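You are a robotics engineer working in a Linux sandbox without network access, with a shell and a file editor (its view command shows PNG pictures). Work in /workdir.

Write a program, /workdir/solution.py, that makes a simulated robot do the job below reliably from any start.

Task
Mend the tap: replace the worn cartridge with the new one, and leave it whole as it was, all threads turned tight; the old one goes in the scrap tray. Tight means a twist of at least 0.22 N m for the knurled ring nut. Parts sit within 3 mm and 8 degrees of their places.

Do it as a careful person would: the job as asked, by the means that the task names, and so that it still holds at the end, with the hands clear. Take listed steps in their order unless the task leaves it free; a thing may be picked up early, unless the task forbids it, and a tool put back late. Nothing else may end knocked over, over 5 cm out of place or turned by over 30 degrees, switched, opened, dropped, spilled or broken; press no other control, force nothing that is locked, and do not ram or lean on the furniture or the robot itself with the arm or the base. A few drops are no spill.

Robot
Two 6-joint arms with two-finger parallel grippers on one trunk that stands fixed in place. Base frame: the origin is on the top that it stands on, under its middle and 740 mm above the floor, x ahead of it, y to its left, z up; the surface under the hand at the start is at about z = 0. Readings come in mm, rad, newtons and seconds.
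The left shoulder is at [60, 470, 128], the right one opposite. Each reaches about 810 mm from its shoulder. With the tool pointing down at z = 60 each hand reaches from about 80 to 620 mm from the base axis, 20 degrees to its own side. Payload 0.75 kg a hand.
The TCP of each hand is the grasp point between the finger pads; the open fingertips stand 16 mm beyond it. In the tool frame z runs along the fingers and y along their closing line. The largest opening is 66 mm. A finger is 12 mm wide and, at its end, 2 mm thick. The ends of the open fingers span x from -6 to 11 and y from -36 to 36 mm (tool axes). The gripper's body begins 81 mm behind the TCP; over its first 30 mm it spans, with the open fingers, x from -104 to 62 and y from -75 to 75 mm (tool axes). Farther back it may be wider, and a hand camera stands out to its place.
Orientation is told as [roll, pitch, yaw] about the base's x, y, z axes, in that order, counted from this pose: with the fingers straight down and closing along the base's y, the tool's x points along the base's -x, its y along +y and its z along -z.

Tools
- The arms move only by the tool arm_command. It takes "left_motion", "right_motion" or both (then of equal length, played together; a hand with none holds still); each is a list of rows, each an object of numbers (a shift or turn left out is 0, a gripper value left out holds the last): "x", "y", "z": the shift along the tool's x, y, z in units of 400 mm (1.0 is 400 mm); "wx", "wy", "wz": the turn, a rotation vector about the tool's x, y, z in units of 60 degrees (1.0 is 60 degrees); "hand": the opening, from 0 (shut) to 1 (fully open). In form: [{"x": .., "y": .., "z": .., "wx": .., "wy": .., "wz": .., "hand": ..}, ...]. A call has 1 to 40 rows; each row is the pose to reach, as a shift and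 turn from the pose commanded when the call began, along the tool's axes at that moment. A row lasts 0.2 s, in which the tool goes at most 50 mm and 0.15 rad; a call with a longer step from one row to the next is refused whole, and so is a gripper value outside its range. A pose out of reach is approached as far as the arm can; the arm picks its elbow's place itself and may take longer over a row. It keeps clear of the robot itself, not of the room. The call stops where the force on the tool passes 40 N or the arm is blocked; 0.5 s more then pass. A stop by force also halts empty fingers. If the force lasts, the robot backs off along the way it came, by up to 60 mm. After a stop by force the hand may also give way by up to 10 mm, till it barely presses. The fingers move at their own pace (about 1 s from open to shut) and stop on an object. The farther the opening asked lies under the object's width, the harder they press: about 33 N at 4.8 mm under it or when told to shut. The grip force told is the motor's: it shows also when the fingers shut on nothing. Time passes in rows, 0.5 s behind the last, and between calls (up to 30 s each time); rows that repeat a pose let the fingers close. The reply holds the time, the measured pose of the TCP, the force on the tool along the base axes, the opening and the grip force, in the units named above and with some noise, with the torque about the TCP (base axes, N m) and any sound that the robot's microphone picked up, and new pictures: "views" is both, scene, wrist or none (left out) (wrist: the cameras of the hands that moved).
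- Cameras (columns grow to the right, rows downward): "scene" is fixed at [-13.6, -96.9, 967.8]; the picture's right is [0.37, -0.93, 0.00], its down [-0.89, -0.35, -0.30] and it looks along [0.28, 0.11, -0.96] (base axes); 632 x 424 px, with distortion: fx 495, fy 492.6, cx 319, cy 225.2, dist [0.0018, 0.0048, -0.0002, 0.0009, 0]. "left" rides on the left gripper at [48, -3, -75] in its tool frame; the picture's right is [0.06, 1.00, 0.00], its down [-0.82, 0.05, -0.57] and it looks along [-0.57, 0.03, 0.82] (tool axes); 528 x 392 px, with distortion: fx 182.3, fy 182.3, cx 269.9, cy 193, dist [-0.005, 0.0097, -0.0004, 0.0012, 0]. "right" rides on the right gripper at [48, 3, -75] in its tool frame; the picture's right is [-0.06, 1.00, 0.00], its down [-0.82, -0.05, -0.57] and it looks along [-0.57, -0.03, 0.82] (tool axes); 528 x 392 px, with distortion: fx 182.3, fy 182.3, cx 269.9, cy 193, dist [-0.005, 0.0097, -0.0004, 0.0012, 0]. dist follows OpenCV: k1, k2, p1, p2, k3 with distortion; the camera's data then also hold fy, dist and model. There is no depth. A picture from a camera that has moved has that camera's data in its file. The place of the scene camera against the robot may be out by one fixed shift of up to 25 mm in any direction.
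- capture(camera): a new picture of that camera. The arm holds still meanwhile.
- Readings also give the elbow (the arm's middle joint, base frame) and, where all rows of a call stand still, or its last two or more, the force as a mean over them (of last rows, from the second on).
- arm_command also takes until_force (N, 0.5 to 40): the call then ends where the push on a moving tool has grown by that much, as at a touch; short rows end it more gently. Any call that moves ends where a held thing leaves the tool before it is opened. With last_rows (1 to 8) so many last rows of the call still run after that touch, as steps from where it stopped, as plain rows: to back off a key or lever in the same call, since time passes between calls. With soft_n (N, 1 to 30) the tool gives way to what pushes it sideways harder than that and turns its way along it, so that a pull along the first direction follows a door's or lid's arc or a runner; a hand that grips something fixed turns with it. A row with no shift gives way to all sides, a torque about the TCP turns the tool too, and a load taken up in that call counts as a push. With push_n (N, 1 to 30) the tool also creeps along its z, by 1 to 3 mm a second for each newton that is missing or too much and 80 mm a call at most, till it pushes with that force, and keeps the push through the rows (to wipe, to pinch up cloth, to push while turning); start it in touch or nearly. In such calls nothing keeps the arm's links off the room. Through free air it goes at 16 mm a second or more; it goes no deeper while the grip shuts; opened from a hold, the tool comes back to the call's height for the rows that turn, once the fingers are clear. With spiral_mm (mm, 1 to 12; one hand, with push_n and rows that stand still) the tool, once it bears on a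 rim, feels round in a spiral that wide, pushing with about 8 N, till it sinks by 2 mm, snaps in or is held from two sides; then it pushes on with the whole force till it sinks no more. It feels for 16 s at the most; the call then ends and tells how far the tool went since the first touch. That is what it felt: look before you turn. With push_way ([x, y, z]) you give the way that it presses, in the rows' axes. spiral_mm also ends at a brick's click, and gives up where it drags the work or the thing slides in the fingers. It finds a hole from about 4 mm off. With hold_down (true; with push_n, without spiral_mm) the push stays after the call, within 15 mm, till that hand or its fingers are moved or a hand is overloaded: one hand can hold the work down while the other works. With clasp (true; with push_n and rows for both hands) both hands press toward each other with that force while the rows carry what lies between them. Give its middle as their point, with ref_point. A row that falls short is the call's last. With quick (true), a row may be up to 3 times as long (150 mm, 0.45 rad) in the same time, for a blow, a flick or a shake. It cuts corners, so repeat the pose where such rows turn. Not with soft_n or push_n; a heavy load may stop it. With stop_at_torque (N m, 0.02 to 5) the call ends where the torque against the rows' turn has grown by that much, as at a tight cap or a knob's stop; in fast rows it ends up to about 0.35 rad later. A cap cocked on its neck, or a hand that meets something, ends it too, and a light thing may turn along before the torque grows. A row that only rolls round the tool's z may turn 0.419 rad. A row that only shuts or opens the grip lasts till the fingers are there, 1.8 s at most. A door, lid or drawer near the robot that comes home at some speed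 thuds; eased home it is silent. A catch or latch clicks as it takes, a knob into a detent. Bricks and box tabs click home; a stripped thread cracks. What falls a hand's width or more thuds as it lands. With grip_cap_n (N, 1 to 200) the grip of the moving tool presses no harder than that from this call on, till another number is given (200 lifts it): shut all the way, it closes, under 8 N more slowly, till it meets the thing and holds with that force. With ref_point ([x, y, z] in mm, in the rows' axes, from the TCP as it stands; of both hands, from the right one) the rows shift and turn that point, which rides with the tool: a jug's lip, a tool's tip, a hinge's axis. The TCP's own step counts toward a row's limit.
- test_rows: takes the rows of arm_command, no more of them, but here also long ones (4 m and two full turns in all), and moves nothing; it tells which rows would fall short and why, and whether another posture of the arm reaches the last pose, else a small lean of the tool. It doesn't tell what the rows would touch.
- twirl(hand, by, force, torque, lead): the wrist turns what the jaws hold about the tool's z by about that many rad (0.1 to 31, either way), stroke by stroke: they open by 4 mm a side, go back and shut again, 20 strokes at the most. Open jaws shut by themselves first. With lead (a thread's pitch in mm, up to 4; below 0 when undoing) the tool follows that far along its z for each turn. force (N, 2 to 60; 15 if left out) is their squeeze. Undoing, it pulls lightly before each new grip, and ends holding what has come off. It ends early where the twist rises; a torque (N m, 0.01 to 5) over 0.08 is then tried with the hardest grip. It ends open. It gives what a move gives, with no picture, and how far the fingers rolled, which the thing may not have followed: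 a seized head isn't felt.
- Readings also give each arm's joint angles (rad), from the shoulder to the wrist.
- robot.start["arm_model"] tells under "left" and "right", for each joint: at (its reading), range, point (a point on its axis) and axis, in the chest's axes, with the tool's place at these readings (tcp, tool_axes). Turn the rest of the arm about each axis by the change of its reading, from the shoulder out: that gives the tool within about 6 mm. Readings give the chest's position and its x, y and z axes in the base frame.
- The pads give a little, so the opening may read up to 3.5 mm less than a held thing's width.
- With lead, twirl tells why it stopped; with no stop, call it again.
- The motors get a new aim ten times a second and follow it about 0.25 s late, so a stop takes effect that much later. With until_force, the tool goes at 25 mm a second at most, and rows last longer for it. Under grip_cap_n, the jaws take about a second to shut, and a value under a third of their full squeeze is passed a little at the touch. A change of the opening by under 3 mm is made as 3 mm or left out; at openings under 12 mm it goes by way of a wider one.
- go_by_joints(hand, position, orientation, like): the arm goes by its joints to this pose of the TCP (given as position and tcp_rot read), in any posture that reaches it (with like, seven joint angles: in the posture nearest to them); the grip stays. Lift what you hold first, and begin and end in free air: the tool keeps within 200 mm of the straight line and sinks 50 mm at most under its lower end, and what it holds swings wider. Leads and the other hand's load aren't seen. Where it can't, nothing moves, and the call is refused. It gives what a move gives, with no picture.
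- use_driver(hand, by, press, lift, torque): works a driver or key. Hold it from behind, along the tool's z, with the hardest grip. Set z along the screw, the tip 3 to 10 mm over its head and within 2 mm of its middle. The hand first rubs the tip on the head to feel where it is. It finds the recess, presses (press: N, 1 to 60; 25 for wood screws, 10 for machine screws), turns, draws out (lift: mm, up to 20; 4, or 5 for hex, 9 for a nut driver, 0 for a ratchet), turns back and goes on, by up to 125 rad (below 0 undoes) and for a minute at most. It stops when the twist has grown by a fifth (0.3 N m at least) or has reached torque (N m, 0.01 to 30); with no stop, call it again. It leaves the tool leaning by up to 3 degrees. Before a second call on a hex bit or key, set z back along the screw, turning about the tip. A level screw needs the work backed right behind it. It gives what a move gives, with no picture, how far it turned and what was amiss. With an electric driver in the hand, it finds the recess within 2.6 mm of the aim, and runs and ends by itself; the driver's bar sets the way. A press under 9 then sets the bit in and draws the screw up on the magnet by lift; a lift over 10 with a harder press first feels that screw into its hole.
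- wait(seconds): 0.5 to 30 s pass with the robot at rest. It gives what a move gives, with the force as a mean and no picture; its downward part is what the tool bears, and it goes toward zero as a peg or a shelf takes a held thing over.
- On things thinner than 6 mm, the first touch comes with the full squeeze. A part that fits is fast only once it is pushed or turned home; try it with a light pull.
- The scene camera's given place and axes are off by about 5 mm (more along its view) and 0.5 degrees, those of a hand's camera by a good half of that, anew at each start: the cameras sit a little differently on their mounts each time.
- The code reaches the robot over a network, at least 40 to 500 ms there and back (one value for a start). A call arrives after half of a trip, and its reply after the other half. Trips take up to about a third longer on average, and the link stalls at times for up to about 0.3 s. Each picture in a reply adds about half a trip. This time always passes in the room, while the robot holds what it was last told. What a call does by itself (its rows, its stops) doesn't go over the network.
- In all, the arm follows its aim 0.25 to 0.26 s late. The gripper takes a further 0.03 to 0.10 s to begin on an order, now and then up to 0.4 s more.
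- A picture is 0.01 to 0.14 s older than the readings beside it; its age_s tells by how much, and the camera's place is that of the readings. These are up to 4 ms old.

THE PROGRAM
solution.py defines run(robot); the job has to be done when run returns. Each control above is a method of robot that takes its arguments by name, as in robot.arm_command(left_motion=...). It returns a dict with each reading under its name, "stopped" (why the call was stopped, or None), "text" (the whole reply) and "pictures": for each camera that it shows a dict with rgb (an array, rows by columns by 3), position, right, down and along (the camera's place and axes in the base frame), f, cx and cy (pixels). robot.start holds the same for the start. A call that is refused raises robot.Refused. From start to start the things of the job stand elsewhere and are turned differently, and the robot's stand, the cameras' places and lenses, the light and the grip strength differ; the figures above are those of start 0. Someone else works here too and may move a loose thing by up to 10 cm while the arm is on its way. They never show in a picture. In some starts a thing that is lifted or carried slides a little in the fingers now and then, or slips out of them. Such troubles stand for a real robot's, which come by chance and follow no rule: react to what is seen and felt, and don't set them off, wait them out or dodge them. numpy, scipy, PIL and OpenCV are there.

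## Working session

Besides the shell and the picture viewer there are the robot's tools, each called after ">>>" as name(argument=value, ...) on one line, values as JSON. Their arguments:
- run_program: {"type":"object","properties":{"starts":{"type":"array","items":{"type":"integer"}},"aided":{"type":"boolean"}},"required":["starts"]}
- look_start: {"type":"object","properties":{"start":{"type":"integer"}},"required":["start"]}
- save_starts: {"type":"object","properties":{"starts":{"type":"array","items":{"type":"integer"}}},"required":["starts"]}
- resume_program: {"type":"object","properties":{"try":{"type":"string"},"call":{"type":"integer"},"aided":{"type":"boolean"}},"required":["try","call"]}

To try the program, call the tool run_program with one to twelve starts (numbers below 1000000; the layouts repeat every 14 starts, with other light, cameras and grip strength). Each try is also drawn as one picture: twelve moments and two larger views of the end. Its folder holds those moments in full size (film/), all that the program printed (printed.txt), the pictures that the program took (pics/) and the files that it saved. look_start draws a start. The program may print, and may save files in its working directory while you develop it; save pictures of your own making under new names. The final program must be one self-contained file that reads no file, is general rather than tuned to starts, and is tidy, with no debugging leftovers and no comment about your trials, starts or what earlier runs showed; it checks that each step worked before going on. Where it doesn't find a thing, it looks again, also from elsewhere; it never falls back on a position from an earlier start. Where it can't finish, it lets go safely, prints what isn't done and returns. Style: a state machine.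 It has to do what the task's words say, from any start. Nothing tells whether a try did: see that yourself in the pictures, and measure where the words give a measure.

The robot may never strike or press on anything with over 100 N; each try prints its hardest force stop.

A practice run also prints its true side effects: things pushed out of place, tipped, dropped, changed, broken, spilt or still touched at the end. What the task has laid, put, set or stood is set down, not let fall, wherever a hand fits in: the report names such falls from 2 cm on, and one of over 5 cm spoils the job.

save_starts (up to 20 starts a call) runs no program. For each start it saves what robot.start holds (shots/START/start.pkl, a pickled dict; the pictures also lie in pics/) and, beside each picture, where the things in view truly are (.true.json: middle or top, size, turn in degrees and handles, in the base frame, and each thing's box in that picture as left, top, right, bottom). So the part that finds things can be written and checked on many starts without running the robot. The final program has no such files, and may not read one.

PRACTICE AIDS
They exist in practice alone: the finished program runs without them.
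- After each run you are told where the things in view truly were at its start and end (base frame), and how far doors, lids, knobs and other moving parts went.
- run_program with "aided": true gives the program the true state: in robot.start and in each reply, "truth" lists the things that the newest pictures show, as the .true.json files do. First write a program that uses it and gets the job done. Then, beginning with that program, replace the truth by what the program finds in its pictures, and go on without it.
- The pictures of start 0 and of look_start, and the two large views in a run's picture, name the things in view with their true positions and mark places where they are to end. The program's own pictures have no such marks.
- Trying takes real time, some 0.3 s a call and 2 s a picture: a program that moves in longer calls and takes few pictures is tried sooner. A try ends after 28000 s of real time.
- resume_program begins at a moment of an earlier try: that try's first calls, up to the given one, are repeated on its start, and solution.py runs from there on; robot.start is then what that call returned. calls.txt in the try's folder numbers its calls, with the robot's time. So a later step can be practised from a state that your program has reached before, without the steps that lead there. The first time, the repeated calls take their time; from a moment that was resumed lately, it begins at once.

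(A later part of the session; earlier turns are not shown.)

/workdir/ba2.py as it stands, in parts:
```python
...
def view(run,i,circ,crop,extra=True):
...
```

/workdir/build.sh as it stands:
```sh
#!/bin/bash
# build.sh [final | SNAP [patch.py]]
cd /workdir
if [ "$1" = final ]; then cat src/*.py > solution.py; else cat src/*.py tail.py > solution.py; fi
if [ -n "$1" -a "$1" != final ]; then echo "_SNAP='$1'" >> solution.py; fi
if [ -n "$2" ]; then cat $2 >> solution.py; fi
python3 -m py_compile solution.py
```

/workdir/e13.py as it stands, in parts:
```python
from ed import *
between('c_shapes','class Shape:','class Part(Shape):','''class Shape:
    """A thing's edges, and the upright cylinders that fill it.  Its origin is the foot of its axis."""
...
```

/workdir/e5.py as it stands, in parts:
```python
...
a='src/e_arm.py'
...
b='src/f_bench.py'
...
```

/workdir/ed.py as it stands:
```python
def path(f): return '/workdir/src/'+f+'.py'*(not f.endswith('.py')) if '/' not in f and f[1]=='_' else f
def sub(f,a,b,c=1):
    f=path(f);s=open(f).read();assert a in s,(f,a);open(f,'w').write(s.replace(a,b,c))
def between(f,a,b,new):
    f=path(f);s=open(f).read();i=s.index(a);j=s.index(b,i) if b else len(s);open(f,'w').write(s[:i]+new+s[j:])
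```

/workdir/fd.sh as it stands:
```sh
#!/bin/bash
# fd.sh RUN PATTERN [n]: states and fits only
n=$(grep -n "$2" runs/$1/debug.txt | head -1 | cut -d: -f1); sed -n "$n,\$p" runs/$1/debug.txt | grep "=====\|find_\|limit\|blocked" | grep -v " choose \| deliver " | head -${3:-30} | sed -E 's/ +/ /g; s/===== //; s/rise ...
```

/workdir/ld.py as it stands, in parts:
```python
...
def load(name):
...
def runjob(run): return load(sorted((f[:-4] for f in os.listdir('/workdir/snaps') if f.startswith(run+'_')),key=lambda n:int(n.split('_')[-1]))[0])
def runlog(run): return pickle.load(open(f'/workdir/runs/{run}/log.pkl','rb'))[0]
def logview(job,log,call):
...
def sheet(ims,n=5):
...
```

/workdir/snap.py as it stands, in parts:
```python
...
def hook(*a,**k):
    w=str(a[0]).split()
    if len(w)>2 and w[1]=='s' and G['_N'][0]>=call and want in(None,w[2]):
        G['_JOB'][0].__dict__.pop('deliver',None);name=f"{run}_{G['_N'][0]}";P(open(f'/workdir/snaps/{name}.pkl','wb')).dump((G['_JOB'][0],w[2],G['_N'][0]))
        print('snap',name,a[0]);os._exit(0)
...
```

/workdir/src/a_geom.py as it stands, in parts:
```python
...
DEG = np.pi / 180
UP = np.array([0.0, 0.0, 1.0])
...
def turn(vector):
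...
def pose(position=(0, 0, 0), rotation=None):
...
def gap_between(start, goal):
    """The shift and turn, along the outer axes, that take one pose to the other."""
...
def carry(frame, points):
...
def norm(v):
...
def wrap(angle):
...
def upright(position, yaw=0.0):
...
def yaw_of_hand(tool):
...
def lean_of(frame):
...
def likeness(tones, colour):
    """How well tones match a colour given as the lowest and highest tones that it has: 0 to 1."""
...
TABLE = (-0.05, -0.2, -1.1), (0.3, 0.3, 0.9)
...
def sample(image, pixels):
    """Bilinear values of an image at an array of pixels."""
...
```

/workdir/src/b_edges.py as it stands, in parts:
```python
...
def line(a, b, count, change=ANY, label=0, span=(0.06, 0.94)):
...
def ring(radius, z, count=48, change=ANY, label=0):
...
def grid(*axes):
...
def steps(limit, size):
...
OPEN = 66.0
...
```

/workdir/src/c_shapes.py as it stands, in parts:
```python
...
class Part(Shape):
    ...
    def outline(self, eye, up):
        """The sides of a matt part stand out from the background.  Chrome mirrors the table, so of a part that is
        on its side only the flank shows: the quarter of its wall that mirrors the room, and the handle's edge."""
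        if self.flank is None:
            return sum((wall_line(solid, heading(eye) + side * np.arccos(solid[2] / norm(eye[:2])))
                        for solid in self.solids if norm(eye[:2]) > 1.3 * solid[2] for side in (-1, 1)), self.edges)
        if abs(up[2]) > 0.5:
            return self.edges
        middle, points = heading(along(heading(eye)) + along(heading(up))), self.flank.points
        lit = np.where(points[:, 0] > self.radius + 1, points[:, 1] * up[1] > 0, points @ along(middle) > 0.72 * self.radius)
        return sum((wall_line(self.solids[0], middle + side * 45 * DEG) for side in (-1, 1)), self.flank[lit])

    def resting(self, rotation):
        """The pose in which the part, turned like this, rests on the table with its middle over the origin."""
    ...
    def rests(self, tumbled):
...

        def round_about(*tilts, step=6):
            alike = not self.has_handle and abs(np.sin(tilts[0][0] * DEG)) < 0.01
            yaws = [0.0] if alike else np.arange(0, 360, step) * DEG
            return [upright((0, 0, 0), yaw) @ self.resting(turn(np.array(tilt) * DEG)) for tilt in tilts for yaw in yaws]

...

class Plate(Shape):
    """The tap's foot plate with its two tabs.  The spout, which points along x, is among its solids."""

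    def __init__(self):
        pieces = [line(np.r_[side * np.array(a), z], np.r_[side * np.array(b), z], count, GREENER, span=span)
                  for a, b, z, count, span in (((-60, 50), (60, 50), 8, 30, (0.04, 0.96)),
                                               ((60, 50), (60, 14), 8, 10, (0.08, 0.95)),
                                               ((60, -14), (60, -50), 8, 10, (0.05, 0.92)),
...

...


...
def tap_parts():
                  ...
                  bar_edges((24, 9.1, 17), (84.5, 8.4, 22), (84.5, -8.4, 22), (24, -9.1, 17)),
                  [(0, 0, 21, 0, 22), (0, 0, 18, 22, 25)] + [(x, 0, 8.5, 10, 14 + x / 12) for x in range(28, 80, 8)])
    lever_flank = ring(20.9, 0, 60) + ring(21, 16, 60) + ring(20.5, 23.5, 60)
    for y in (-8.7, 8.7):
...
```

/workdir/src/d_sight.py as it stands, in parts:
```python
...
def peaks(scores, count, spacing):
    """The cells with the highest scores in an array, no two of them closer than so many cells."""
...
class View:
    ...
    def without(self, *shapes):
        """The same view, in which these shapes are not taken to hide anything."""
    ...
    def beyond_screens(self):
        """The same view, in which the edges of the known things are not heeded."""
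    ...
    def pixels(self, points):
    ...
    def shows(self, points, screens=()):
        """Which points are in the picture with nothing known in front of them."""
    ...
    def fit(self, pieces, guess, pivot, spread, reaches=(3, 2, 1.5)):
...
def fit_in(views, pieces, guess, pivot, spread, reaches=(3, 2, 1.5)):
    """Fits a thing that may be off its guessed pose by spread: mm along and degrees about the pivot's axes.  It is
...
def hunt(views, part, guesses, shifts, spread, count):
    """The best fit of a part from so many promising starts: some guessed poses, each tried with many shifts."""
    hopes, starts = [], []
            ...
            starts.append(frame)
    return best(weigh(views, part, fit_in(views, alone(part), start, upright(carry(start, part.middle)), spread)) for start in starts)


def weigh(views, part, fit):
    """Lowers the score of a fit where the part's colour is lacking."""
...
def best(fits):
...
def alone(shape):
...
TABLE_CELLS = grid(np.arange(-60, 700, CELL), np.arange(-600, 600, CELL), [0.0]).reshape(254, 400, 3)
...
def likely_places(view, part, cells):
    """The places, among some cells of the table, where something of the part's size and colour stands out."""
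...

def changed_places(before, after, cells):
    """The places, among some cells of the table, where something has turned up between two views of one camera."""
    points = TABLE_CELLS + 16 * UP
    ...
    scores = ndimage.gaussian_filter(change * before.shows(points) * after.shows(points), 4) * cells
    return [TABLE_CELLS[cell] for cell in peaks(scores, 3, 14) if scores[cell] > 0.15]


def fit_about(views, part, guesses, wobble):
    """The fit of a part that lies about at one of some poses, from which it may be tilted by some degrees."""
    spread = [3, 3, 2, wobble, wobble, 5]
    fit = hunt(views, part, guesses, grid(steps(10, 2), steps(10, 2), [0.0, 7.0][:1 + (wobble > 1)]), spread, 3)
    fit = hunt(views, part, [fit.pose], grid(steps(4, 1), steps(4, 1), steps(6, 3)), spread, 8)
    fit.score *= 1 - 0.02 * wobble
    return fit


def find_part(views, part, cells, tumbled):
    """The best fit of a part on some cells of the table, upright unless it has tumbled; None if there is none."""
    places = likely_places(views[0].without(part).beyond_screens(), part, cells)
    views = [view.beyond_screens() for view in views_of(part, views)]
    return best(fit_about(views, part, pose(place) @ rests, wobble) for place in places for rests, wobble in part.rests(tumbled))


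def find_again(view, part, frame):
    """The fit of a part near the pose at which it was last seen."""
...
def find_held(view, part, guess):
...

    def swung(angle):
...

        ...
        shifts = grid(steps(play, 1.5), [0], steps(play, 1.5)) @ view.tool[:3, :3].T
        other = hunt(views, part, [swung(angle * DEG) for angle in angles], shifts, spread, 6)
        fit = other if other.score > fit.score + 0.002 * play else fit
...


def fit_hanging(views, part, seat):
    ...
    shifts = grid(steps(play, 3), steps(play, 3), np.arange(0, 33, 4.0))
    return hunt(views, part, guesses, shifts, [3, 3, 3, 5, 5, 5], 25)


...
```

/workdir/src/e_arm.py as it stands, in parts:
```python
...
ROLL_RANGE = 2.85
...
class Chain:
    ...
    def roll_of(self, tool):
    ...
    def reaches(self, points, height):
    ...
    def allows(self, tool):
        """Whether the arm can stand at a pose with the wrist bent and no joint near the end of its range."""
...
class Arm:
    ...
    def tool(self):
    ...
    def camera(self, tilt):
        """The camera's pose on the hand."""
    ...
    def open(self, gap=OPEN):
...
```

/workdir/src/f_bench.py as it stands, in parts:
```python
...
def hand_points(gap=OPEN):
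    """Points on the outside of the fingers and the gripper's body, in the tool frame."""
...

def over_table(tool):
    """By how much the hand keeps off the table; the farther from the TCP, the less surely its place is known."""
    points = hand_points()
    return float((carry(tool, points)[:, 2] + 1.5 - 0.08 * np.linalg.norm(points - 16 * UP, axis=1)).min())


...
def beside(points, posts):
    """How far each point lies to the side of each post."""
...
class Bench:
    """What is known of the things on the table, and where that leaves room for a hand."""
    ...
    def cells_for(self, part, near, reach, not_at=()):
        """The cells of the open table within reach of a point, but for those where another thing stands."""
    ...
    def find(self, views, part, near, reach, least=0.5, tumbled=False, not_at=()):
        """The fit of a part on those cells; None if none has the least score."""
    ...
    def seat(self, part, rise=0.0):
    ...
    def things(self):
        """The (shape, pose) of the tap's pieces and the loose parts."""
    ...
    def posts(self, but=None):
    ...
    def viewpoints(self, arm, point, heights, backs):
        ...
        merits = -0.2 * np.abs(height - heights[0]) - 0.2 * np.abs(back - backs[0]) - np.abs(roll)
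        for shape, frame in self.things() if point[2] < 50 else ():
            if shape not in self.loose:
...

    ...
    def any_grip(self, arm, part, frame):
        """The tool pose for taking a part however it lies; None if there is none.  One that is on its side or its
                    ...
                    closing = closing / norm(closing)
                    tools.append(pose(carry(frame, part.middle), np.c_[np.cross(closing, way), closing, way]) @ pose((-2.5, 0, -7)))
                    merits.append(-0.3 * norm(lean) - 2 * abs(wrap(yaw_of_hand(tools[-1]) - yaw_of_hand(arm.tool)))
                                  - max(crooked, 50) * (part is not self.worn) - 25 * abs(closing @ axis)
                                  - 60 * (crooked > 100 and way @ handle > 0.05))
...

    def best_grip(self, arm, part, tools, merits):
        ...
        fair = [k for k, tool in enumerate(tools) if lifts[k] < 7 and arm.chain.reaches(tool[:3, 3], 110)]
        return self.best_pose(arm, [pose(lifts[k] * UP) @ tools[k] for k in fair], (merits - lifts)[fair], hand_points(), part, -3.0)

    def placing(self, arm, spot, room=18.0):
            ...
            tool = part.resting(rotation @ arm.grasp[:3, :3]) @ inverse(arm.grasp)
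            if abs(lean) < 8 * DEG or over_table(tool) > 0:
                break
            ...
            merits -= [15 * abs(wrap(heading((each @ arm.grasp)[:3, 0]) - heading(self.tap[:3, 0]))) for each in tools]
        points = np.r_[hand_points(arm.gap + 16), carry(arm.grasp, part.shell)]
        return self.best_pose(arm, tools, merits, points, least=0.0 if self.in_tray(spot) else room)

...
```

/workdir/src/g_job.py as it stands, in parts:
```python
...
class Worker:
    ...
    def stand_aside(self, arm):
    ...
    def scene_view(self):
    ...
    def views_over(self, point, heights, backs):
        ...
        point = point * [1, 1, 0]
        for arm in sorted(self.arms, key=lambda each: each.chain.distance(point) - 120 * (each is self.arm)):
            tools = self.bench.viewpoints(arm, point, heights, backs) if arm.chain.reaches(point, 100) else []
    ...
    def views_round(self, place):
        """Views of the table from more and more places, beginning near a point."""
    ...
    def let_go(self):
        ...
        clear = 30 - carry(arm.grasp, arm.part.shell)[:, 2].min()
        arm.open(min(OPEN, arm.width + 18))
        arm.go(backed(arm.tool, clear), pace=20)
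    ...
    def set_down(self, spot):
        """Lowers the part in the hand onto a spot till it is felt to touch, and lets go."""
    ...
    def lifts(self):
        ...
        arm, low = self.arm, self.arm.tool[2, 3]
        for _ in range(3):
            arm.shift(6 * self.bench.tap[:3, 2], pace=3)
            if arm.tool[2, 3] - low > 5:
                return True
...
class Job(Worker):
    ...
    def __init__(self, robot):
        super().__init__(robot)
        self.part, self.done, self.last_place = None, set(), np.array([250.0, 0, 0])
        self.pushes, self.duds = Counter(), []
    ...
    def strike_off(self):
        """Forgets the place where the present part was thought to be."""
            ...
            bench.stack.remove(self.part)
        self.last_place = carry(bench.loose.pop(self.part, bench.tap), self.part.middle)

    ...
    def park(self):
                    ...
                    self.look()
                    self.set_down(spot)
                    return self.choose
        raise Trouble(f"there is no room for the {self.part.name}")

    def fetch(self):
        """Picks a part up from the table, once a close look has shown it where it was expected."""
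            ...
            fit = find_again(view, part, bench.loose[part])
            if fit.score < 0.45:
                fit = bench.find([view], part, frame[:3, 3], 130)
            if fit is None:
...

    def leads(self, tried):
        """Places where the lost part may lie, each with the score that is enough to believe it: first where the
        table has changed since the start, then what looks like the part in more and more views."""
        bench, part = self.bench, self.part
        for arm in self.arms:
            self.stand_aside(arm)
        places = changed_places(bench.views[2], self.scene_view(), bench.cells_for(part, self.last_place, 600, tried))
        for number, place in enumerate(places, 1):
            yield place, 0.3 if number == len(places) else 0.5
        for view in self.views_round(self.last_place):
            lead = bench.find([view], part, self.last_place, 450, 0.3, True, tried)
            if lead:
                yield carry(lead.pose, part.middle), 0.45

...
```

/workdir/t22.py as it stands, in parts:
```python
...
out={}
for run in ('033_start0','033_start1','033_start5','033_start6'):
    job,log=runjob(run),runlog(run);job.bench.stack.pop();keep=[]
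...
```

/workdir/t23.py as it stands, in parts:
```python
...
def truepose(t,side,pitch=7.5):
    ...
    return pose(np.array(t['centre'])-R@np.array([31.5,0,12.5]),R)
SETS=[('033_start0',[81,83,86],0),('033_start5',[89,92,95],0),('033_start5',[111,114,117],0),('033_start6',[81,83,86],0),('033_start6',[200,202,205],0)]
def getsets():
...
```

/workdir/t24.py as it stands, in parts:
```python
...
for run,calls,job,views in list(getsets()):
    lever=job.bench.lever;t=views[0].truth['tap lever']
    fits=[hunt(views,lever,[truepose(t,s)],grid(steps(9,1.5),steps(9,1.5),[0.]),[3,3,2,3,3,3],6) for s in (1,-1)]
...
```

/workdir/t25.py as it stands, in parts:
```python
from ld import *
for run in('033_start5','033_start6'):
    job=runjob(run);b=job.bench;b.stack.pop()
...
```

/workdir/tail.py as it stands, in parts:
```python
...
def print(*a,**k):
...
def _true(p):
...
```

```bash
cd /workdir && cat > e14.py <<'E'
from ed import *
sub('c_shapes','ring(20.5, 23.5, 60)','ring(20.7, 22.7, 60)')
sub('c_shapes','> 0.72 * self.radius','> 0.7 * self.radius')
sub('c_shapes','middle + side * 45 * DEG','middle + side * 48 * DEG')
sub('c_shapes','[(x, 0, 8.5, 10, 14 + x / 12) for x in range(28, 80, 8)]','[(x, 0, 8.5, 16, 22.5) for x in range(28, 80, 8)]')
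between('c_shapes','        def round_about(','class Plate','''        def round_about(*tilts, step=6, droop=0.0):
            alike = not self.has_handle and tilts[0] % 180 == 0
            yaws = [0.0] if alike else np.arange(0, 360, step) * DEG
            rests = [self.resting(turn((0, droop * DEG, 0)) @ turn((tilt * DEG, 0, 0))) for tilt in tilts]
            return [upright((0, 0, 0), yaw) @ rest for rest in rests for yaw in yaws]

        standing, inverted = round_about(0), round_about(180)
        if not tumbled:
            return [(standing, 0.7)]
        if self.has_handle:
            return [(standing, 0.7), (inverted, 0.7), (standing, 6), (inverted, 6)] + [
                (round_about(tilt, step=4, droop=8), 2) for tilt in (90, -90)]
        propped = round_about(12, 30, 50, 70, 110, 130, 150, 168, step=18)
        return [(standing, 0.7), (round_about(90), 2), (propped, 6)] + [(inverted, 0.7)] * self.squat


''')
sub('f_bench','''def over_table(tool):''','''def hand_way(gap=OPEN):
    """Points of the room that the hand needs to come and go along its fingers."""
    points = hand_points(gap)
    points[points[:, 2] <= -65] *= [1.08, 1.08, 1]
    return np.concatenate([points - back * UP for back in (0, 30, 60, 90)])


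def over_table(tool):''')
sub('f_bench','(merits - lifts)[fair], hand_points(), part, -3.0)','(merits - lifts)[fair], hand_way(), part, -3.0)')
sub('f_bench','np.r_[hand_points(arm.gap + 16), carry','np.r_[hand_way(arm.gap + 16), carry')
sub('f_bench','''        for _ in range(3):
            nearest = np.min([np.full(len(roll), 1.8)] + [np.abs(wrap(bearing + roll - yaw_of_hand(tool))) for tool in chosen], 0)
''','''        for _ in range(3):
            nearest = np.min([1.8 * reached] + [np.abs(wrap(bearing + roll - yaw_of_hand(tool))) for tool in chosen], 0)
''')
sub('f_bench','''        for shape, frame in self.things() if point[2] < 50 else ():''','''        reached = arm.chain.reaches(tools[:, :3, 3], tools[:, 2, 3] + 10)
        for shape, frame in self.things() if point[2] < 50 else ():''')
sub('g_job','- 120 * (each is self.arm)','- 60 * (each is self.arm)')
sub('g_job','''                    self.set_down(spot)
                    return self.choose
''','''                    self.set_down(spot)
                    if bench.loose[self.part][2, 2] < 0.9:
                        self.strike_off()
                    return self.choose
''')
sub('d_sight','''def changed_places(before, after, cells):
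    """The places, among some cells of the table, where something has turned up between two views of one camera."""''','''def changed_places(before, after, cells, near):
    """The places, among some cells of the table, where something has turned up between two views of one camera.
    The nearer to a point, the likelier."""''')
sub('d_sight','''    return [TABLE_CELLS[cell] for cell in peaks(scores, 3, 14) if scores[cell] > 0.15]''','''    scores *= (scores > 0.1) * np.exp(-np.linalg.norm((TABLE_CELLS - near)[..., :2], axis=-1) / 150)
    return [TABLE_CELLS[cell] for cell in peaks(scores, 2, 20) if scores[cell] > 0.01]''')
E
python3 e14.py; cat > t26.py <<'E'
from ld import *
import itertools
for run,call,last in(('033_start0',50,(240,130,0)),('033_start1',51,(250,110,0)),('033_start5',55,(240,-80,0)),('033_start6',55,(215,-50,0))):
    job,log=runjob(run),runlog(run);b=job.bench;b.stack.pop();v=logview(job,log,call);before=b.views[2]
    cells=b.cells_for(b.lever,np.array(last),600)
    points = TABLE_CELLS + 16 * UP
    old, new = (sample(view.picture.tones, v.pixels(points)) for view in (before, v))
    change = np.clip((np.abs(new - old) / [0.06, 0.15, 0.35]).max(-1) - 0.6, 0, 1) * (1 - likeness(new, TABLE))
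    scores = ndimage.gaussian_filter(change * before.shows(points) * v.shows(points), 4) * cells
    print(run,v.truth['tap lever']['centre'],changed_places(before,v,cells,np.array(last)),[(TABLE_CELLS[c][:2].tolist(),round(float(scores[c]),2)) for c in peaks(scores,7,14)])
E
python3 t26.py | sed 's/\.0\b//g' | cut -c1-330; grep -a "recover<\|open<recover\|go<recover" runs/033_start6/debug.txt | head -2 | cut -c1-150; grep -a "lever slipped" -B3 runs/033_start6/debug.txt | cut -c1-330
```

```text
033_start0 [239, 217, 17] [array([243., 195.,   0.]), array([249., 258.,   0.])] [([456, 597], 0.8), ([360, -384], 0.73), ([351, -339], 0.65), ([285, 597], 0.64), ([369, 579], 0.64), ([243, 198], 0.63), ([357, 483], 0.59)]
033_start1 [250, 114, 13] [array([255.,  90.,   0.]), array([252., 153.,   0.])] [([255, 87], 0.87), ([432, 528], 0.82), ([252, 132], 0.59), ([441, -396], 0.59), ([303, -486], 0.57), ([390, -471], 0.53), ([495, -396], 0.53)]
033_start5 [346, -107, 17] [array([345., -84.,   0.]), array([ 369., -147.,    0.])] [([387, -594], 0.78), ([342, 510], 0.77), ([348, -546], 0.71), ([393, -456], 0.7), ([288, -477], 0.65), ([345, -84], 0.63), ([441, 411], 0.59)]
033_start6 [321, 16, 17] [array([363.,  -3.,   0.]), array([300.,  12.,   0.])] [([420, 408], 0.98), ([369, 351], 0.98), ([459, 453], 0.95), ([369, -6], 0.7), ([414, 363], 0.62), ([351, 306], 0.6), ([534, 159], 0.51)]
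39 86.4 go<recover r 3 [ -0.3  -1.3 -36.4] 0  | [221.  -52.1 206. ] -86 tcp@tap [  0.9   1.8 205.2] [-0.5  0.5] F [3.3 8.1 1.5] Tz 0.02 gap 0.0  
40 88.0 open<recover r 1 [0. 0. 0.] 0  | [221.3 -51.7 205.9] -86 tcp@tap [  0.5   2.1 205.1] [-0.6  0.6] F [ 4.9 10.5  3.4] Tz 0.0 gap 66.0  
36 82.2 step<slide_to<lift_off r 5 [ -0.1  -1.4 -19.6] 0  | [219.9 -52.  152.1] -85 part@tap [ -0.5   0.4 131.5] [-0.3  0.2] F [-1.5 -0.8 -5.8] Tz -0.03 gap 41.1  heard: pop
37 83.4 step<slide_to<lift_off r 3 [  0.3  -1.8 -11.3] 0  | [220.1 -52.4 163.4] -85 part@tap [ -0.3   0.8 142.9] [ 0.2 -0.1] F [ 1.   2.2 -5. ] Tz -0.02 gap 41.1  
38 85.1 step<slide_to<lift_off r 3 [ 0.3 -1.1 -9.4] 0  | [220.5 -52.1 175.1] -85 part@tap [ -0.7   1.3 154.6] [ 0.7 -0.3] F [-0.6 -0.6 -0.1] Tz 0.02 gap 0.0 stopped in row 3 (right hand): the held thing left the tool; the commanded pose is now the measured one heard: thud stopped in row 3 (right hand): the held thing left the to
===== Setback: the lever slipped in the fingers
```

```bash
cd /workdir && cat > e15.py <<'E'
from ed import *
between('g_job','    def leads(self, tried):','        for view in self.views_round(self.last_place):','''    def leads(self, tried):
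        """Places where the lost part may lie, each with the score that is enough to believe it: where it last was on
        the table, where the table has changed since the start, and what looks like it in more and more views."""
        bench, part = self.bench, self.part
        if self.last_place[2] < 50 and all(norm(place - self.last_place) > 30 for place in tried):
            yield self.last_place, 0.45
        for arm in self.arms:
            self.stand_aside(arm)
        cells = bench.cells_for(part, self.last_place, 600, self.duds)
        places = changed_places(bench.views[2], self.scene_view(), cells, self.last_place)
        for number, place in enumerate(places, 1):
            yield place, 0.3 if number == len(places) else 0.45
''')
E
python3 e15.py; cat > t27.py <<'E'
from t23 import *
import time
ims=[]
for run,calls,job,views in list(getsets()):
    b=job.bench;lever=b.lever;t=views[0].truth['tap lever'];hub=truepose(t,1)[:3,3]*[1,1,0];t0=time.time()
    cells=b.cells_for(lever,np.array(t['centre']),50)
    places=likely_places(views[0].without(lever).beyond_screens(),lever,cells);vs=[v.beyond_screens() for v in views]
    fits=[[fit_about(vs,lever,pose(p)@r,w) for r,w in lever.rests(True)] for p in places]
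    print(run,calls,'hub',hub[:2],round(time.time()-t0))
    for p,fs in zip(places,fits): print('   ',p[:2],[round(float(f.score),2) for f in fs])
    f=best(sum(fits,[]));print('    err',min((gap_between(truepose(t,s),f.pose)/np.repeat([1,DEG],3) for s in(1,-1)),key=norm),'again',[round(float(find_again(v,lever,f.pose).score),2) for v in views])
E
python3 t27.py
```

```text
033_start0 [81, 83, 86] hub [218.4 190.4] 28
    [240. 189.] [0.27, 0.29, 0.25, 0.28, 0.26, 0.43]
    [240. 210.] [0.26, 0.17, 0.17, 0.16, 0.12, 0.31]
    [243. 231.] [0.06, 0.06, 0.06, 0.04, 0.16, 0.02]
    [249. 252.] [0.07, 0.05, 0.07, 0.04, 0.08, 0.09]
    err [ 5.3  5.5 -1.4 -1.7  1.8  1.1] again [0.58, 0.36, 0.53]
033_start5 [89, 92, 95] hub [338.9 -74.1] 27
    [339. -78.] [0.29, 0.24, 0.28, 0.21, 0.37, 0.32]
    [342. -99.] [0.13, 0.13, 0.12, 0.11, 0.48, 0.04]
    [318. -75.] [0.23, 0.19, 0.18, 0.14, 0.31, 0.11]
    [ 351. -120.] [0.16, 0.14, 0.15, 0.15, 0.18, 0.22]
    err [ 7.6 -2.8 -0.1 -2.3 -1.2 -2.8] again [0.71, 0.39, 0.29]
033_start5 [111, 114, 117] hub [338.9 -74.1] 28
    [339. -81.] [0.28, 0.28, 0.25, 0.23, 0.54, 0.32]
    [ 369. -135.] [0.12, 0.13, 0.11, 0.09, 0.11, 0.2]
    [375. -78.] [0.05, 0.03, 0.04, 0.03, 0.03, 0.12]
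    [ 342. -102.] [0.11, 0.21, 0.12, 0.12, 0.31, 0.17]
    err [ 6.   0.9 -3.2 -0.1  0.6  1.2] again [0.58, 0.67, 0.61]
033_start6 [81, 83, 86] hub [348.6  -3.2] 29
    [354.   6.] [0.22, 0.22, 0.22, 0.2, 0.29, 0.5]
    [333.   9.] [0.13, 0.12, 0.15, 0.09, 0.15, 0.21]
    [276.   9.] [0.07, 0.08, 0.06, 0.06, 0.06, 0.15]
    [309.  18.] [0.05, 0.05, 0.04, 0.04, 0.06, 0.08]
    err [ 4.6 -0.5 -3.9 -1.6 -2.5  0.6] again [0.54, 0.61, 0.66]
033_start6 [200, 202, 205] hub [348.6  -3.2] 28
    [357.  15.] [0.22, 0.2, 0.21, 0.18, 0.21, 0.53]
    [336.  15.] [0.09, 0.2, 0.08, 0.18, 0.13, 0.19]
    [315.  15.] [0.1, 0.1, 0.08, 0.08, 0.11, 0.14]
    [354.  -6.] [0.21, 0.16, 0.21, 0.16, 0.13, 0.46]
    err [ 3.5 -1.4 -3.8 -3.5 -2.5 -0.3] again [0.59, 0.56, 0.59]
```

```bash
cd /workdir && python3 - <<'E'
from ed import *
sub('g_job','if fit.score < 0.45:\n                fit = bench.find([view], part, frame','if fit.score < (0.45 if frame[2, 2] > 0.9 else 0.25):\n                fit = bench.find([view], part, frame')
E
(for s in 0 1; do python3 snap.py 033_start$s 30 search; done) & (cd /workdir; for s in 5 6; do python3 snap.py 033_start$s 30 search; done) & wait; cd /workdir; cat > stop.py <<'E'
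# dev: ends the run when the part that is dealt with first stands upright on the table again
def _patch(job):
    real=job.choose;part=job.part
    def choose():
        nxt=real()
        if job.part is not part or nxt is None: print('Test over:',part.name,_true([part.name]));return None
        return nxt
    job.choose=choose
E
head -3 runs/033_start0/calls.txt | cut -c1-100
```

```text
snap 033_start0_48    101 s  search lever
snap 033_start5_52    127 s  search lever
snap 033_start1_49    115 s  search lever
snap 033_start6_52    116 s  search lever
1 4.0 s arm_command
2 7.5 s arm_command
3 7.6 s capture
```

```bash
cd /workdir && ./build.sh 033_start6_52 stop.py
```

```text
(no output)
```

>>> resume_program(try="033_start6", call=52, aided=true)

```text
start 6: the program ran to its end; ended at 825 s after 229 calls; force stops 0; side effects: none; picture: runs/034_start6/film.png
truly, at the start (base frame, mm): new cartridge middle [175.0, -190.0, 31.0], turned -55.0 degrees; chrome shroud middle [215.0, -50.0, 99.0], turned -90.0 degrees; tap lever middle [215.0, -82.0, 137.0], turned -90.0 degrees; scrap tray top [225.0, -400.0, 4.0], turned -90.0 degrees; scrap tray middle [225.0, -400.0, 15.0], turned -90.0 degrees; mixer tap leaflet middle [484.0, -307.0, 133.0], turned -87.0 degrees
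truly, at the end (base frame, mm): new cartridge middle [175.0, -190.0, 31.0], turned -55.0 degrees; chrome shroud middle [215.0, -50.0, 99.0], turned -90.0 degrees; tap lever middle [359.0, -37.0, 13.0], turned -84.0 degrees; worn cartridge middle [215.0, -50.0, 109.0], turned -90.0 degrees; scrap tray top [225.0, -400.0, 4.0], turned -90.0 degrees; scrap tray middle [225.0, -400.0, 15.0], turned -90.0 degrees; mixer tap leaflet middle [484.0, -307.0, 133.0], turned -87.0 degrees
Test over: lever ('TRUE', [359.0, -37.0, 13.0], 0)
Not done: these are not in their places: worn cartridge, new cartridge, ring nut, shroud, lever.
cpu 294
```

```bash
cd /workdir; ./fd.sh 034_start6 "search lever" 70 135 | sed "s/\['lever'\] //; s/find_//; s/'TRUE', //; s/\.0,/,/g"
```

```text
116 s search lever
 part [182.8 -61.4 16.2] axis [ 10. -100. 1.] 3v 64 score 0.14 ([321, 16, 17.0], 90)
 changed [array([363., -3., 0.]), array([300., 12., 0.])]
 part [357.7 19.7 17.8] axis [-23. -97. 4.] 3v 105 score 0.52 ([321, 16, 17.0], 90)
193 s fetch lever
 again [356.5 20.3 18.9] axis [-20. -98. -2.] 1v 96 score 0.51 ([321, 16, 17.0], 90)
 held [-1.2 11.6 9.3] axis [ -2. -100. 2.] 1v 60 score 0.64 ([321, 17, 33.0], 90)
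235 s park lever
 held [-1.1 11.1 9. ] axis [ -1. -100. -0.] 1v 62 score 0.71 ([328, -32, 57.0], 63)
251 s search lever
 part [351.3 -9.4 16.9] axis [ 78. -62. 1.] 3v 105 score 0.44 ([337, -40, 16.0], 90)
 changed [array([381., -36., 0.]), array([318., -75., 0.])]
 part [261.3 -45.8 8.1] axis [ 0. 0. 100.] 1v 75 score 0.21 ([337, -40, 16.0], 90)
 part [361.5 -16.8 -8.3] axis [ -0. -1. 100.] 1v 152 score 0.28 ([337, -40, 16.0], 90)
 part [354.6 -12.7 -1.3] axis [ -0. 1. 100.] 1v 143 score 0.29 ([337, -40, 16.0], 90)
 part [351.4 -9.9 17. ] axis [ 78. -63. 5.] 3v 104 score 0.49 ([337, -40, 16.0], 90)
316 s fetch lever
 again [350.6 -10.5 17.3] axis [ 78. -62. 2.] 1v 92 score 0.51 ([337, -40, 16.0], 90)
 held [-0.3 10.7 4.2] axis [ -0. -100. -2.] 1v 57 score 0.68 ([337, -41, 34.0], 90)
357 s park lever
 held [-0.6 10.9 4.3] axis [ -2. -100. -1.] 1v 58 score 0.69 ([332, -31, 55.0], 72)
370 s search lever
 part [349.9 -10.2 16.9] axis [ 82. -57. 1.] 3v 105 score 0.5 ([338, -41, 16.0], 90)
386 s fetch lever
 again [351. -8.3 19.6] axis [ 82. -58. 1.] 1v 95 score 0.59 ([338, -41, 16.0], 90)
 held [ 2.6 10.4 10.8] axis [ 1. -100. -3.] 1v 62 score 0.7 ([339, -41, 35.0], 91)
418 s park lever
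 held [16.1 10.4 25. ] axis [ -5. -100. -1.] 1v 44 score 0.32 ([343, -55, 58.0], 60)
431 s search lever
 part [367.5 -34.5 17. ] axis [ 67. -74. 6.] 3v 105 score 0.49 ([348, -63, 17.0], 90)
454 s fetch lever
 again [368.3 -34.3 14.2] axis [ 67. -74. 7.] 1v 93 score 0.55 ([348, -63, 17.0], 90)
 held [ 3.6 11. 4.6] axis [ 0. -100. -3.] 1v 59 score 0.62 ([349, -64, 31.0], 90)
501 s park lever
 held [ 1.6 10.7 6.5] axis [ 1. -100. -4.] 1v 57 score 0.72 ([341, -56, 62.0], 66)
514 s search lever
 part [364.6 -31.8 16.6] axis [ 67. -74. 1.] 3v 105 score 0.39 ([345, -61, 16.0], 90)
 changed [array([393., -63., 0.]), array([330., -90., 0.])]
 part [369. -40.4 -3.1] axis [ -0. 0. 100.] 1v 160 score 0.27 ([345, -61, 16.0], 90)
 part [373.8 -43.8 -2.1] axis [ -0. -1. 100.] 1v 143 score 0.22 ([345, -61, 16.0], 90)
 part [374.5 -42. -5.4] axis [ 0. -0. 100.] 1v 159 score 0.28 ([345, -61, 16.0], 90)
 part [366.4 -34.6 13.8] axis [ 66. -75. 6.] 3v 105 score 0.5 ([345, -61, 16.0], 90)
595 s fetch lever
 again [360.8 -37. 11. ] axis [ 65. -75. 8.] 1v 87 score 0.52 ([345, -61, 16.0], 90)
 held [-4.6 10.9 0.5] axis [ 1. -100. -4.] 1v 59 score 0.74 ([345, -63, 30.0], 90)
634 s park lever
 held [-4.5 11.1 0.6] axis [ 2. -100. -4.] 1v 59 score 0.54 ([316, 20, 53.0], 84)
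656 s search lever
 part [331.8 -5. 16.7] axis [ 83. -55. 3.] 3v 105 score 0.47 ([321, -36, 16.0], 90)
672 s fetch lever
 again [333.4 -3.3 18.4] axis [ 82. -57. 7.] 1v 97 score 0.53 ([321, -36, 16.0], 90)
 held [ 4. 10.4 8.8] axis [ 2. -100. -7.] 1v 65 score 0.76 ([321, -35, 41.0], 88)
716 s park lever
 held [ 2.8 10.5 17.5] axis [ 5. -100. -8.] 1v 66 score 0.1 ([337, -34, 48.0], 55)
731 s search lever
 part [331.6 10.1 -4.5] axis [ -0. -1. 100.] 1v 147 score 0.67 ([323, -21, 13.0], 0)
 part [331.4 9.9 -3. ] axis [ -0. -0. 100.] 3v 145 score 0.68 ([323, -21, 13.0], 0)
750 s fetch lever
 again [330.3 9.7 -0.7] axis [ -0. -1. 100.] 1v 162 score 0.78 ([323, -21, 13.0], 0)
 held [ 1.2 -0.6 21. ] axis [ 0. 1. -100.] 1v 126 score 0.8 ([323, -21, 33.0], 0)
799 s park lever
 held [ 1.4 -0.6 20.7] axis [ -0. 1. -100.] 1v 123 score 0.68 ([382, -17, 44.0], 1)
Test over: lever ([359, -37, 13.0], 0)
Not done: these are not in their places: worn, new cartridge, ring nut, shroud, lever.
cpu 294
```

```bash
cd /workdir && cat > e16.py <<'E'
from ed import *
sub('f_bench','''def over_table(tool):''','''def over_table(tool, gap=OPEN):''')
sub('f_bench','''    points = hand_points()
    return float((carry''','''    points = hand_points(gap)
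    return float((carry''')
sub('f_bench','or over_table(tool) > 0:','or over_table(tool, arm.gap + 8) > 0:')
sub('f_bench','''                    tools.append(pose(carry(frame, part.middle), np.c_[np.cross(closing, way), closing, way]) @ pose((-2.5, 0, -7)))
''','''                    tools.append(pose(carry(frame, part.middle), np.c_[np.cross(closing, way), closing, way])
                                 @ pose((-2.5, 0, -7 - 5 * abs(closing @ axis))))
''')
sub('g_job','arm.open(min(OPEN, arm.width + 18))','arm.open(min(OPEN, arm.width + (10 if abs(arm.tool[2, 1]) > 0.3 else 18)))')
sub('g_job','bench.loose.pop(self.part, bench.tap)','bench.loose.pop(self.part, bench.seat(self.part))')
sub('g_job','np.array([250.0, 0, 0])','np.array([250.0, 0, 100])')
sub('g_job','yield self.last_place, 0.45','yield self.last_place, 0.35')
E
python3 e16.py; ./build.sh 033_start0_48 stop.py
```

```text
(no output)
```

>>> resume_program(try="033_start0", call=48, aided=true)

```text
start 0: the program ran to its end; ended at 341 s after 74 calls; force stops 0; side effects: none; picture: runs/035_start0/film.png
truly, at the start (base frame, mm): new cartridge middle [325.0, 1.0, 31.0], turned 120.0 degrees; chrome shroud middle [215.0, 50.0, 99.0], turned -90.0 degrees; tap lever middle [215.0, 18.0, 137.0], turned -90.0 degrees; scrap tray top [212.0, -259.0, 4.0], turned -172.0 degrees; scrap tray middle [212.0, -259.0, 15.0], turned -172.0 degrees; mixer tap leaflet middle [569.0, -110.0, 133.0], turned -110.0 degrees
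truly, at the end (base frame, mm): new cartridge middle [325.0, 1.0, 31.0], turned 120.0 degrees; chrome shroud middle [215.0, 50.0, 99.0], turned -90.0 degrees; tap lever middle [289.0, 182.0, 13.0], turned -90.0 degrees; worn cartridge middle [215.0, 50.0, 109.0], turned -90.0 degrees; scrap tray top [212.0, -259.0, 4.0], turned -172.0 degrees; scrap tray middle [212.0, -259.0, 15.0], turned -172.0 degrees
Test over: lever ('TRUE', [289.0, 182.0, 13.0], 0)
Not done: these are not in their places: worn cartridge, new cartridge, ring nut, shroud, lever.
cpu 106
```

```bash
cd /workdir && cat > fs.sh <<'E'
#!/bin/bash
./fd.sh "$1" "$2" ${3:-40} 135 | sed -E "s/\['[a-z ]*'\] //; s/find_//; s/'TRUE', //; s/\.0,/,/g; s/axis //; s/ +/ /g; s/\[ /[/g; s/\. / /g"
E
chmod +x fs.sh; ./fs.sh 035_start0 "search lever"; ./build.sh 033_start1_49 stop.py
```

```text
101 s search lever
 part [187.2 71.8 32.4] [0 0 -100.] 3v 94 score 0.16 ([239, 217, 17.0], 90)
 changed [array([243., 195., 0.]), array([249., 258., 0.])]
 part [246.8 188.3 21.8] [-96 26 3.] 3v 105 score 0.43 ([239, 217, 17.0], 90)
 part [236.4 191.5 1.5] [-0 -0 100.] 1v 116 score 0.35 ([239, 217, 17.0], 90)
 part [239 190.9 -7 ] [-0 0 100.] 1v 156 score 0.35 ([239, 217, 17.0], 90)
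 part [247.4 194 14.7] [-96 28 -2.] 3v 100 score 0.35 ([239, 217, 17.0], 90)
211 s fetch lever
 again [247.3 184.9 29.3] [-97 25 0.] 1v 105 score 0.51 ([239, 217, 17.0], 90)
 held [4.6 -12.1 17.7] [0 100 1.] 1v 81 score 0.58 ([243, 216, 38.0], 95)
246 s park lever
 held [-2 -12 15.5] [-1 100 -3.] 1v 64 score 0.14 ([290, 158, 50.0], 34)
267 s search lever
 part [284.4 196.2 0.7] [0 -1 100.] 3v 164 score 0.61 ([281, 159, 13.0], 0)
287 s fetch lever
 again [284.7 196.4 -2.4] [1 -2 100.] 1v 163 score 0.63 ([281, 159, 13.0], 0)
 held [1.5 -0.1 14.7] [1 0 -100.] 1v 99 score 0.67 ([282, 159, 32.0], 0)
325 s park lever
 held [1.5 -0.1 14.8] [1 0 -100.] 1v 100 score 0.6 ([289, 180, 41.0], 0)
Test over: lever ([289, 182, 13.0], 0)
Not done: these are not in their places: worn, new cartridge, ring nut, shroud, lever.
cpu 106
```

>>> resume_program(try="033_start1", call=49, aided=true)

```text
start 1: the program ran to its end; ended at 452 s after 100 calls; force stops 0; side effects: none; picture: runs/036_start1/film.png
truly, at the start (base frame, mm): new cartridge middle [130.0, -47.0, 31.0], turned 175.0 degrees; chrome shroud middle [165.0, 100.0, 99.0], turned -90.0 degrees; tap lever middle [165.0, 68.0, 137.0], turned -90.0 degrees; scrap tray top [122.0, -197.0, 4.0], turned -130.0 degrees; mixer tap leaflet middle [412.0, -135.0, 133.0], turned -75.0 degrees; scrap tray middle [122.0, -197.0, 15.0], turned -130.0 degrees
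truly, at the end (base frame, mm): new cartridge middle [130.0, -47.0, 31.0], turned 175.0 degrees; chrome shroud middle [165.0, 100.0, 99.0], turned -90.0 degrees; tap lever middle [326.0, 169.0, 13.0], turned -82.0 degrees; worn cartridge middle [165.0, 100.0, 109.0], turned -90.0 degrees; scrap tray top [122.0, -197.0, 4.0], turned -130.0 degrees; scrap tray middle [122.0, -197.0, 15.0], turned -130.0 degrees; mixer tap leaflet middle [412.0, -135.0, 133.0], turned -75.0 degrees
Test over: lever ('TRUE', [326.0, 169.0, 13.0], 0)
Not done: these are not in their places: worn cartridge, new cartridge, ring nut, shroud, lever.
cpu 111
```

```bash
cd /workdir && cat > e17.py <<'E'
from ed import *
sub('d_sight','''    """The best fit of a part from so many promising starts''','''    """The fits of a part from so many promising starts''')
sub('d_sight','''    return best(weigh(views, part, fit_in(views, alone(part), start, upright(carry(start, part.middle)), spread)) for start in starts)''','''    return [weigh(views, part, fit_in(views, alone(part), start, upright(carry(start, part.middle)), spread)) for start in starts]''')
between('d_sight','def fit_about(','def find_part(','''def fit_about(views, part, guesses, wobble):
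    """The fit of a part that lies about at one of some poses, from which it may be tilted by some degrees.  The
    less it rests squarely on the table, the less it is believed."""
    for shifts, count in ((grid(steps(10, 2), steps(10, 2), [0.0, 7.0][:1 + (wobble > 1)]), 3),
                          (grid(steps(4, 1), steps(4, 1), steps(6, 3)), 8)):
        fits = hunt(views, part, guesses, shifts, [3, 3, 2, wobble, wobble, 5], count)
        for fit in fits:
            fit.score *= 1 - 0.02 * wobble - 0.03 * np.clip(abs(carry(fit.pose, part.shell)[:, 2].min()) - 4, 0, 6)
        guesses = [best(fits).pose]
    return best(fits)


''')
sub('d_sight','other = hunt(views, part, [swung(angle * DEG) for angle in angles], shifts, spread, 6)','other = best(hunt(views, part, [swung(angle * DEG) for angle in angles], shifts, spread, 6))')
sub('d_sight','return hunt(views, part, guesses, shifts, [3, 3, 3, 5, 5, 5], 25)','return best(hunt(views, part, guesses, shifts, [3, 3, 3, 5, 5, 5], 25))')
E
python3 e17.py; ./fs.sh 036_start1 "search lever" | grep -v "^ changed"; ./build.sh 033_start5_52 stop.py
```

```text
115 s search lever
 part [132.4 112.7 27.8] [1 -0 -100.] 3v 85 score 0.12 ([250, 114, 13.0], 180)
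 part [252.9 86.3 24.9] [-1 -1 -100.] 3v 117 score 0.64 ([250, 114, 13.0], 180)
196 s fetch lever
 again [254.2 84.9 25.7] [-0 -2 -100.] 1v 128 score 0.5 ([250, 114, 13.0], 180)
 held [-4.3 0.6 -1 ] [75 -1 66.] 1v 97 score 0.2 ([252, 112, 32.0], 180)
246 s park lever
 held [-3.9 -0.7 6 ] [83 -2 56.] 1v 85 score 0.26 ([298, 153, 79.0], 92)
276 s search lever
 part [316.1 170.7 20.9] [-63 -78 3.] 3v 105 score 0.43 ([329, 137, 17.0], 90)
301 s fetch lever
 again [316 172.5 20.8] [-63 -78 -1.] 1v 106 score 0.56 ([329, 137, 17.0], 90)
 held [5.4 11.6 11.1] [-2 -100 -2.] 1v 71 score 0.43 ([330, 138, 37.0], 91)
343 s park lever
 held [5.4 12.6 8.6] [-2 -100 -2.] 1v 38 score 0.29 ([310, 153, 40.0], 33)
363 s search lever
 part [324.5 196.3 0.9] [0 2 100.] 3v 162 score 0.6 ([326, 160, 13.0], 0)
386 s fetch lever
 again [324.5 196.4 0.1] [1 0 100.] 1v 163 score 0.79 ([326, 160, 13.0], 0)
 held [1.6 0 17.1] [1 -0 -100.] 1v 130 score 0.7 ([325, 160, 31.0], 0)
429 s park lever
 held [1.7 0 17.1] [-0 -0 -100.] 1v 130 score 0.72 ([297, 182, 42.0], 0)
Test over: lever ([326, 169, 13.0], 0)
Not done: these are not in their places: worn, new cartridge, ring nut, shroud, lever.
cpu 111
```

>>> resume_program(try="033_start5", call=52, aided=true)

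```text
start 5: the program ran to its end; ended at 258 s after 35 calls; force stops 0; side effects: none; picture: runs/037_start5/film.png
truly, at the start (base frame, mm): new cartridge middle [305.0, 24.0, 31.0], turned 59.0 degrees; chrome shroud middle [215.0, -50.0, 99.0], turned -90.0 degrees; tap lever middle [215.0, -82.0, 137.0], turned -90.0 degrees; scrap tray top [225.0, -400.0, 4.0], turned -90.0 degrees; scrap tray middle [225.0, -400.0, 15.0], turned -90.0 degrees; mixer tap leaflet middle [471.0, -168.0, 133.0], turned -89.0 degrees
truly, at the end (base frame, mm): new cartridge middle [305.0, 24.0, 31.0], turned 59.0 degrees; chrome shroud middle [215.0, -50.0, 99.0], turned -90.0 degrees; tap lever middle [346.0, -107.0, 17.0], turned -56.0 degrees; worn cartridge middle [215.0, -50.0, 109.0], turned -90.0 degrees; scrap tray top [225.0, -400.0, 4.0], turned -90.0 degrees; scrap tray middle [225.0, -400.0, 15.0], turned -90.0 degrees; mixer tap leaflet middle [471.0, -168.0, 133.0], turned -89.0 degrees
Setback: no hand can get at the lever
Setback: no hand can get at the lever
Setback: no hand can get at the lever
Setback: no hand can get at the lever
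Setback: no hand can get at the lever
Not done: these are not in their places: worn cartridge, new cartridge, ring nut, shroud, lever.
cpu 50
```

```bash
cd /workdir && python3 snap.py 037_start5 53 fetch; cat > t28.py <<'E'
from ld import *
import sys
job=load(sys.argv[1]);b=job.bench;part=job.part;frame=b.loose[part];print(frame[:3],[np.array(f).round() for f in b.fixtures[6::7]][:24:4])
old=Bench.best_pose
def bp(self,arm,tools,merits,points,but=None,least=3.0):
    rooms=self.rooms(tools,points,but);posts=self.posts(but);n=0
    for k in np.argsort(-rooms):
        t=tools[k];ok=abs(arm.chain.roll_of(t))<ROLL_RANGE-0.1-0.7*lean_of(t),arm.chain.allows(t)
        P=carry(t,points);C=np.maximum(beside(P,posts),P[:,2:]-posts[:,3]);i,j=np.unravel_index(C.argmin(),C.shape)
        n+=1
        if n<8: print(arm.side,len(tools),round(rooms[k],1),ok,'way',t[:3,2].round(2)*100,'yaw',round(yaw_of_hand(t)/DEG),points[i],posts[j])
    return old(self,arm,tools,merits,points,but,least)
Bench.best_pose=bp
for arm in job.arms: print(b.any_grip(arm,part,frame) is not None)
E
python3 t28.py $(ls snaps | grep 037_start5 | sed s/.pkl//) | sed 's/np.True_/T/g;s/np.False_/F/g'
```

```text
Traceback (most recent call last):
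  File "/workdir/t28.py", line 3, in <module>
    job=load(sys.argv[1]);b=job.bench;part=job.part;frame=b.loose[part];print(frame[:3],[np.array(f).round() for f in b.fixtures[6::7]][:24:4])
  File "/workdir/ld.py", line 10, in load
    job,state,n=U(open(f'/workdir/snaps/{name}.pkl','rb')).load()
                ~~~~~~~~~~~~~~~~~~~~~~~~~~~~~~~~~~~~~~~~~~~~~~~^^
EOFError: Ran out of input
```

```bash
cd /workdir && rm snaps/037_start5*; sed -i "s|G\['_JOB'\]\[0\].__dict__.pop('deliver',None);|[G['_JOB'][0].__dict__.pop(k,None) for k in('deliver','choose','survey')];|" snap.py; python3 snap.py 037_start5 53 fetch; python3 t28.py $(ls snaps | grep 037_start5 | sed s/.pkl//) | sed 's/np.True_/T/g;s/np.False_/F/g'
```

```text
snap 037_start5_76    217 s  fetch lever
[[  0.6   0.1  -0.8 345.2]
 [ -0.8  -0.1  -0.6 -74.8]
 [ -0.2   1.    0.   19.5]] [array([ 685., -495.,   12.,   40.]), array([ 457., -402.,   12.,   40.]), array([ 397., -309.,   12.,   40.]), array([ 394., -216.,   12.,   40.]), array([ 391., -120.,   12.,   40.]), array([391., -27.,  12.,  40.])]
False
right 54 -3.3 (True, True) way [  0.  10. -99.] yaw 124 [-112.3   81.   -81. ] [221.7 -51.3  28.5 120.6]
right 54 -3.6 (True, True) way [   0.    0. -100.] yaw -56 [ 67. -81. -81.] [221.7 -51.3  28.5 120.6]
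right 54 -4.3 (True, True) way [-10.   0. -99.] yaw 124 [  67.  -81. -111.] [451. -96.  12. 160.]
right 54 -5.5 (True, True) way [-10.  21. -97.] yaw 124 [  67.  -81. -111.] [ 451. -120.   12.  160.]
right 54 -6.8 (True, True) way [-10.  10. -99.] yaw -56 [-112.3   41.  -141. ] [ 454. -168.   12.  160.]
right 54 -7.2 (True, True) way [-20.  40. -89.] yaw 124 [  67.  -81. -141.] [ 471. -144.   12.  200.]
right 54 -7.9 (True, True) way [   0.    0. -100.] yaw 124 [-67.  81. -81.] [221.7 -51.3  28.5 120.6]
False
```

```bash
cd /workdir && cat > t29.py <<'E'
from ld import *
run='033_start0';job,log=runjob(run),runlog(run);ims=[]
def show(call,side,S=440):
    v=logview(job,log,call);arm=[a for a in job.arms if a.side==side][0];T=arm.tool
    box=lambda z:[(-104,-75,z),(62,-75,z),(62,75,z),(-104,75,z)]
    pts=np.array(box(-81)+box(-111)+[(0,0,16),(0,0,-200)],float);px=v.pixels(carry(T,pts))
    c=(px.min(0)+px.max(0))/2;k=S/((px.max(0)-px.min(0)).max()+30)
    M=np.array([[k,0,S/2-k*c[0]],[0,k,S/2-k*c[1]]]);rgb=255*(v.picture.rgb/255)**0.55
    b=cv2.warpAffine(np.array(rgb,np.uint8)[...,::-1].copy(),M,(S,S),flags=cv2.INTER_CUBIC);q=np.int32(px@M[:,:2].T+M[:,2])
    cv2.polylines(b,[q[:4]],True,(0,255,255));cv2.polylines(b,[q[4:8]],True,(255,0,255));cv2.line(b,tuple(q[8]),tuple(q[9]),(0,0,255));return b
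for call,side in((3,'left'),(4,'right'),(5,'left')):
    try: ims.append(show(call,side))
    except Exception as e: print(call,e)
sheet(ims,3)
E
python3 t29.py
```

```text
(no output)
```

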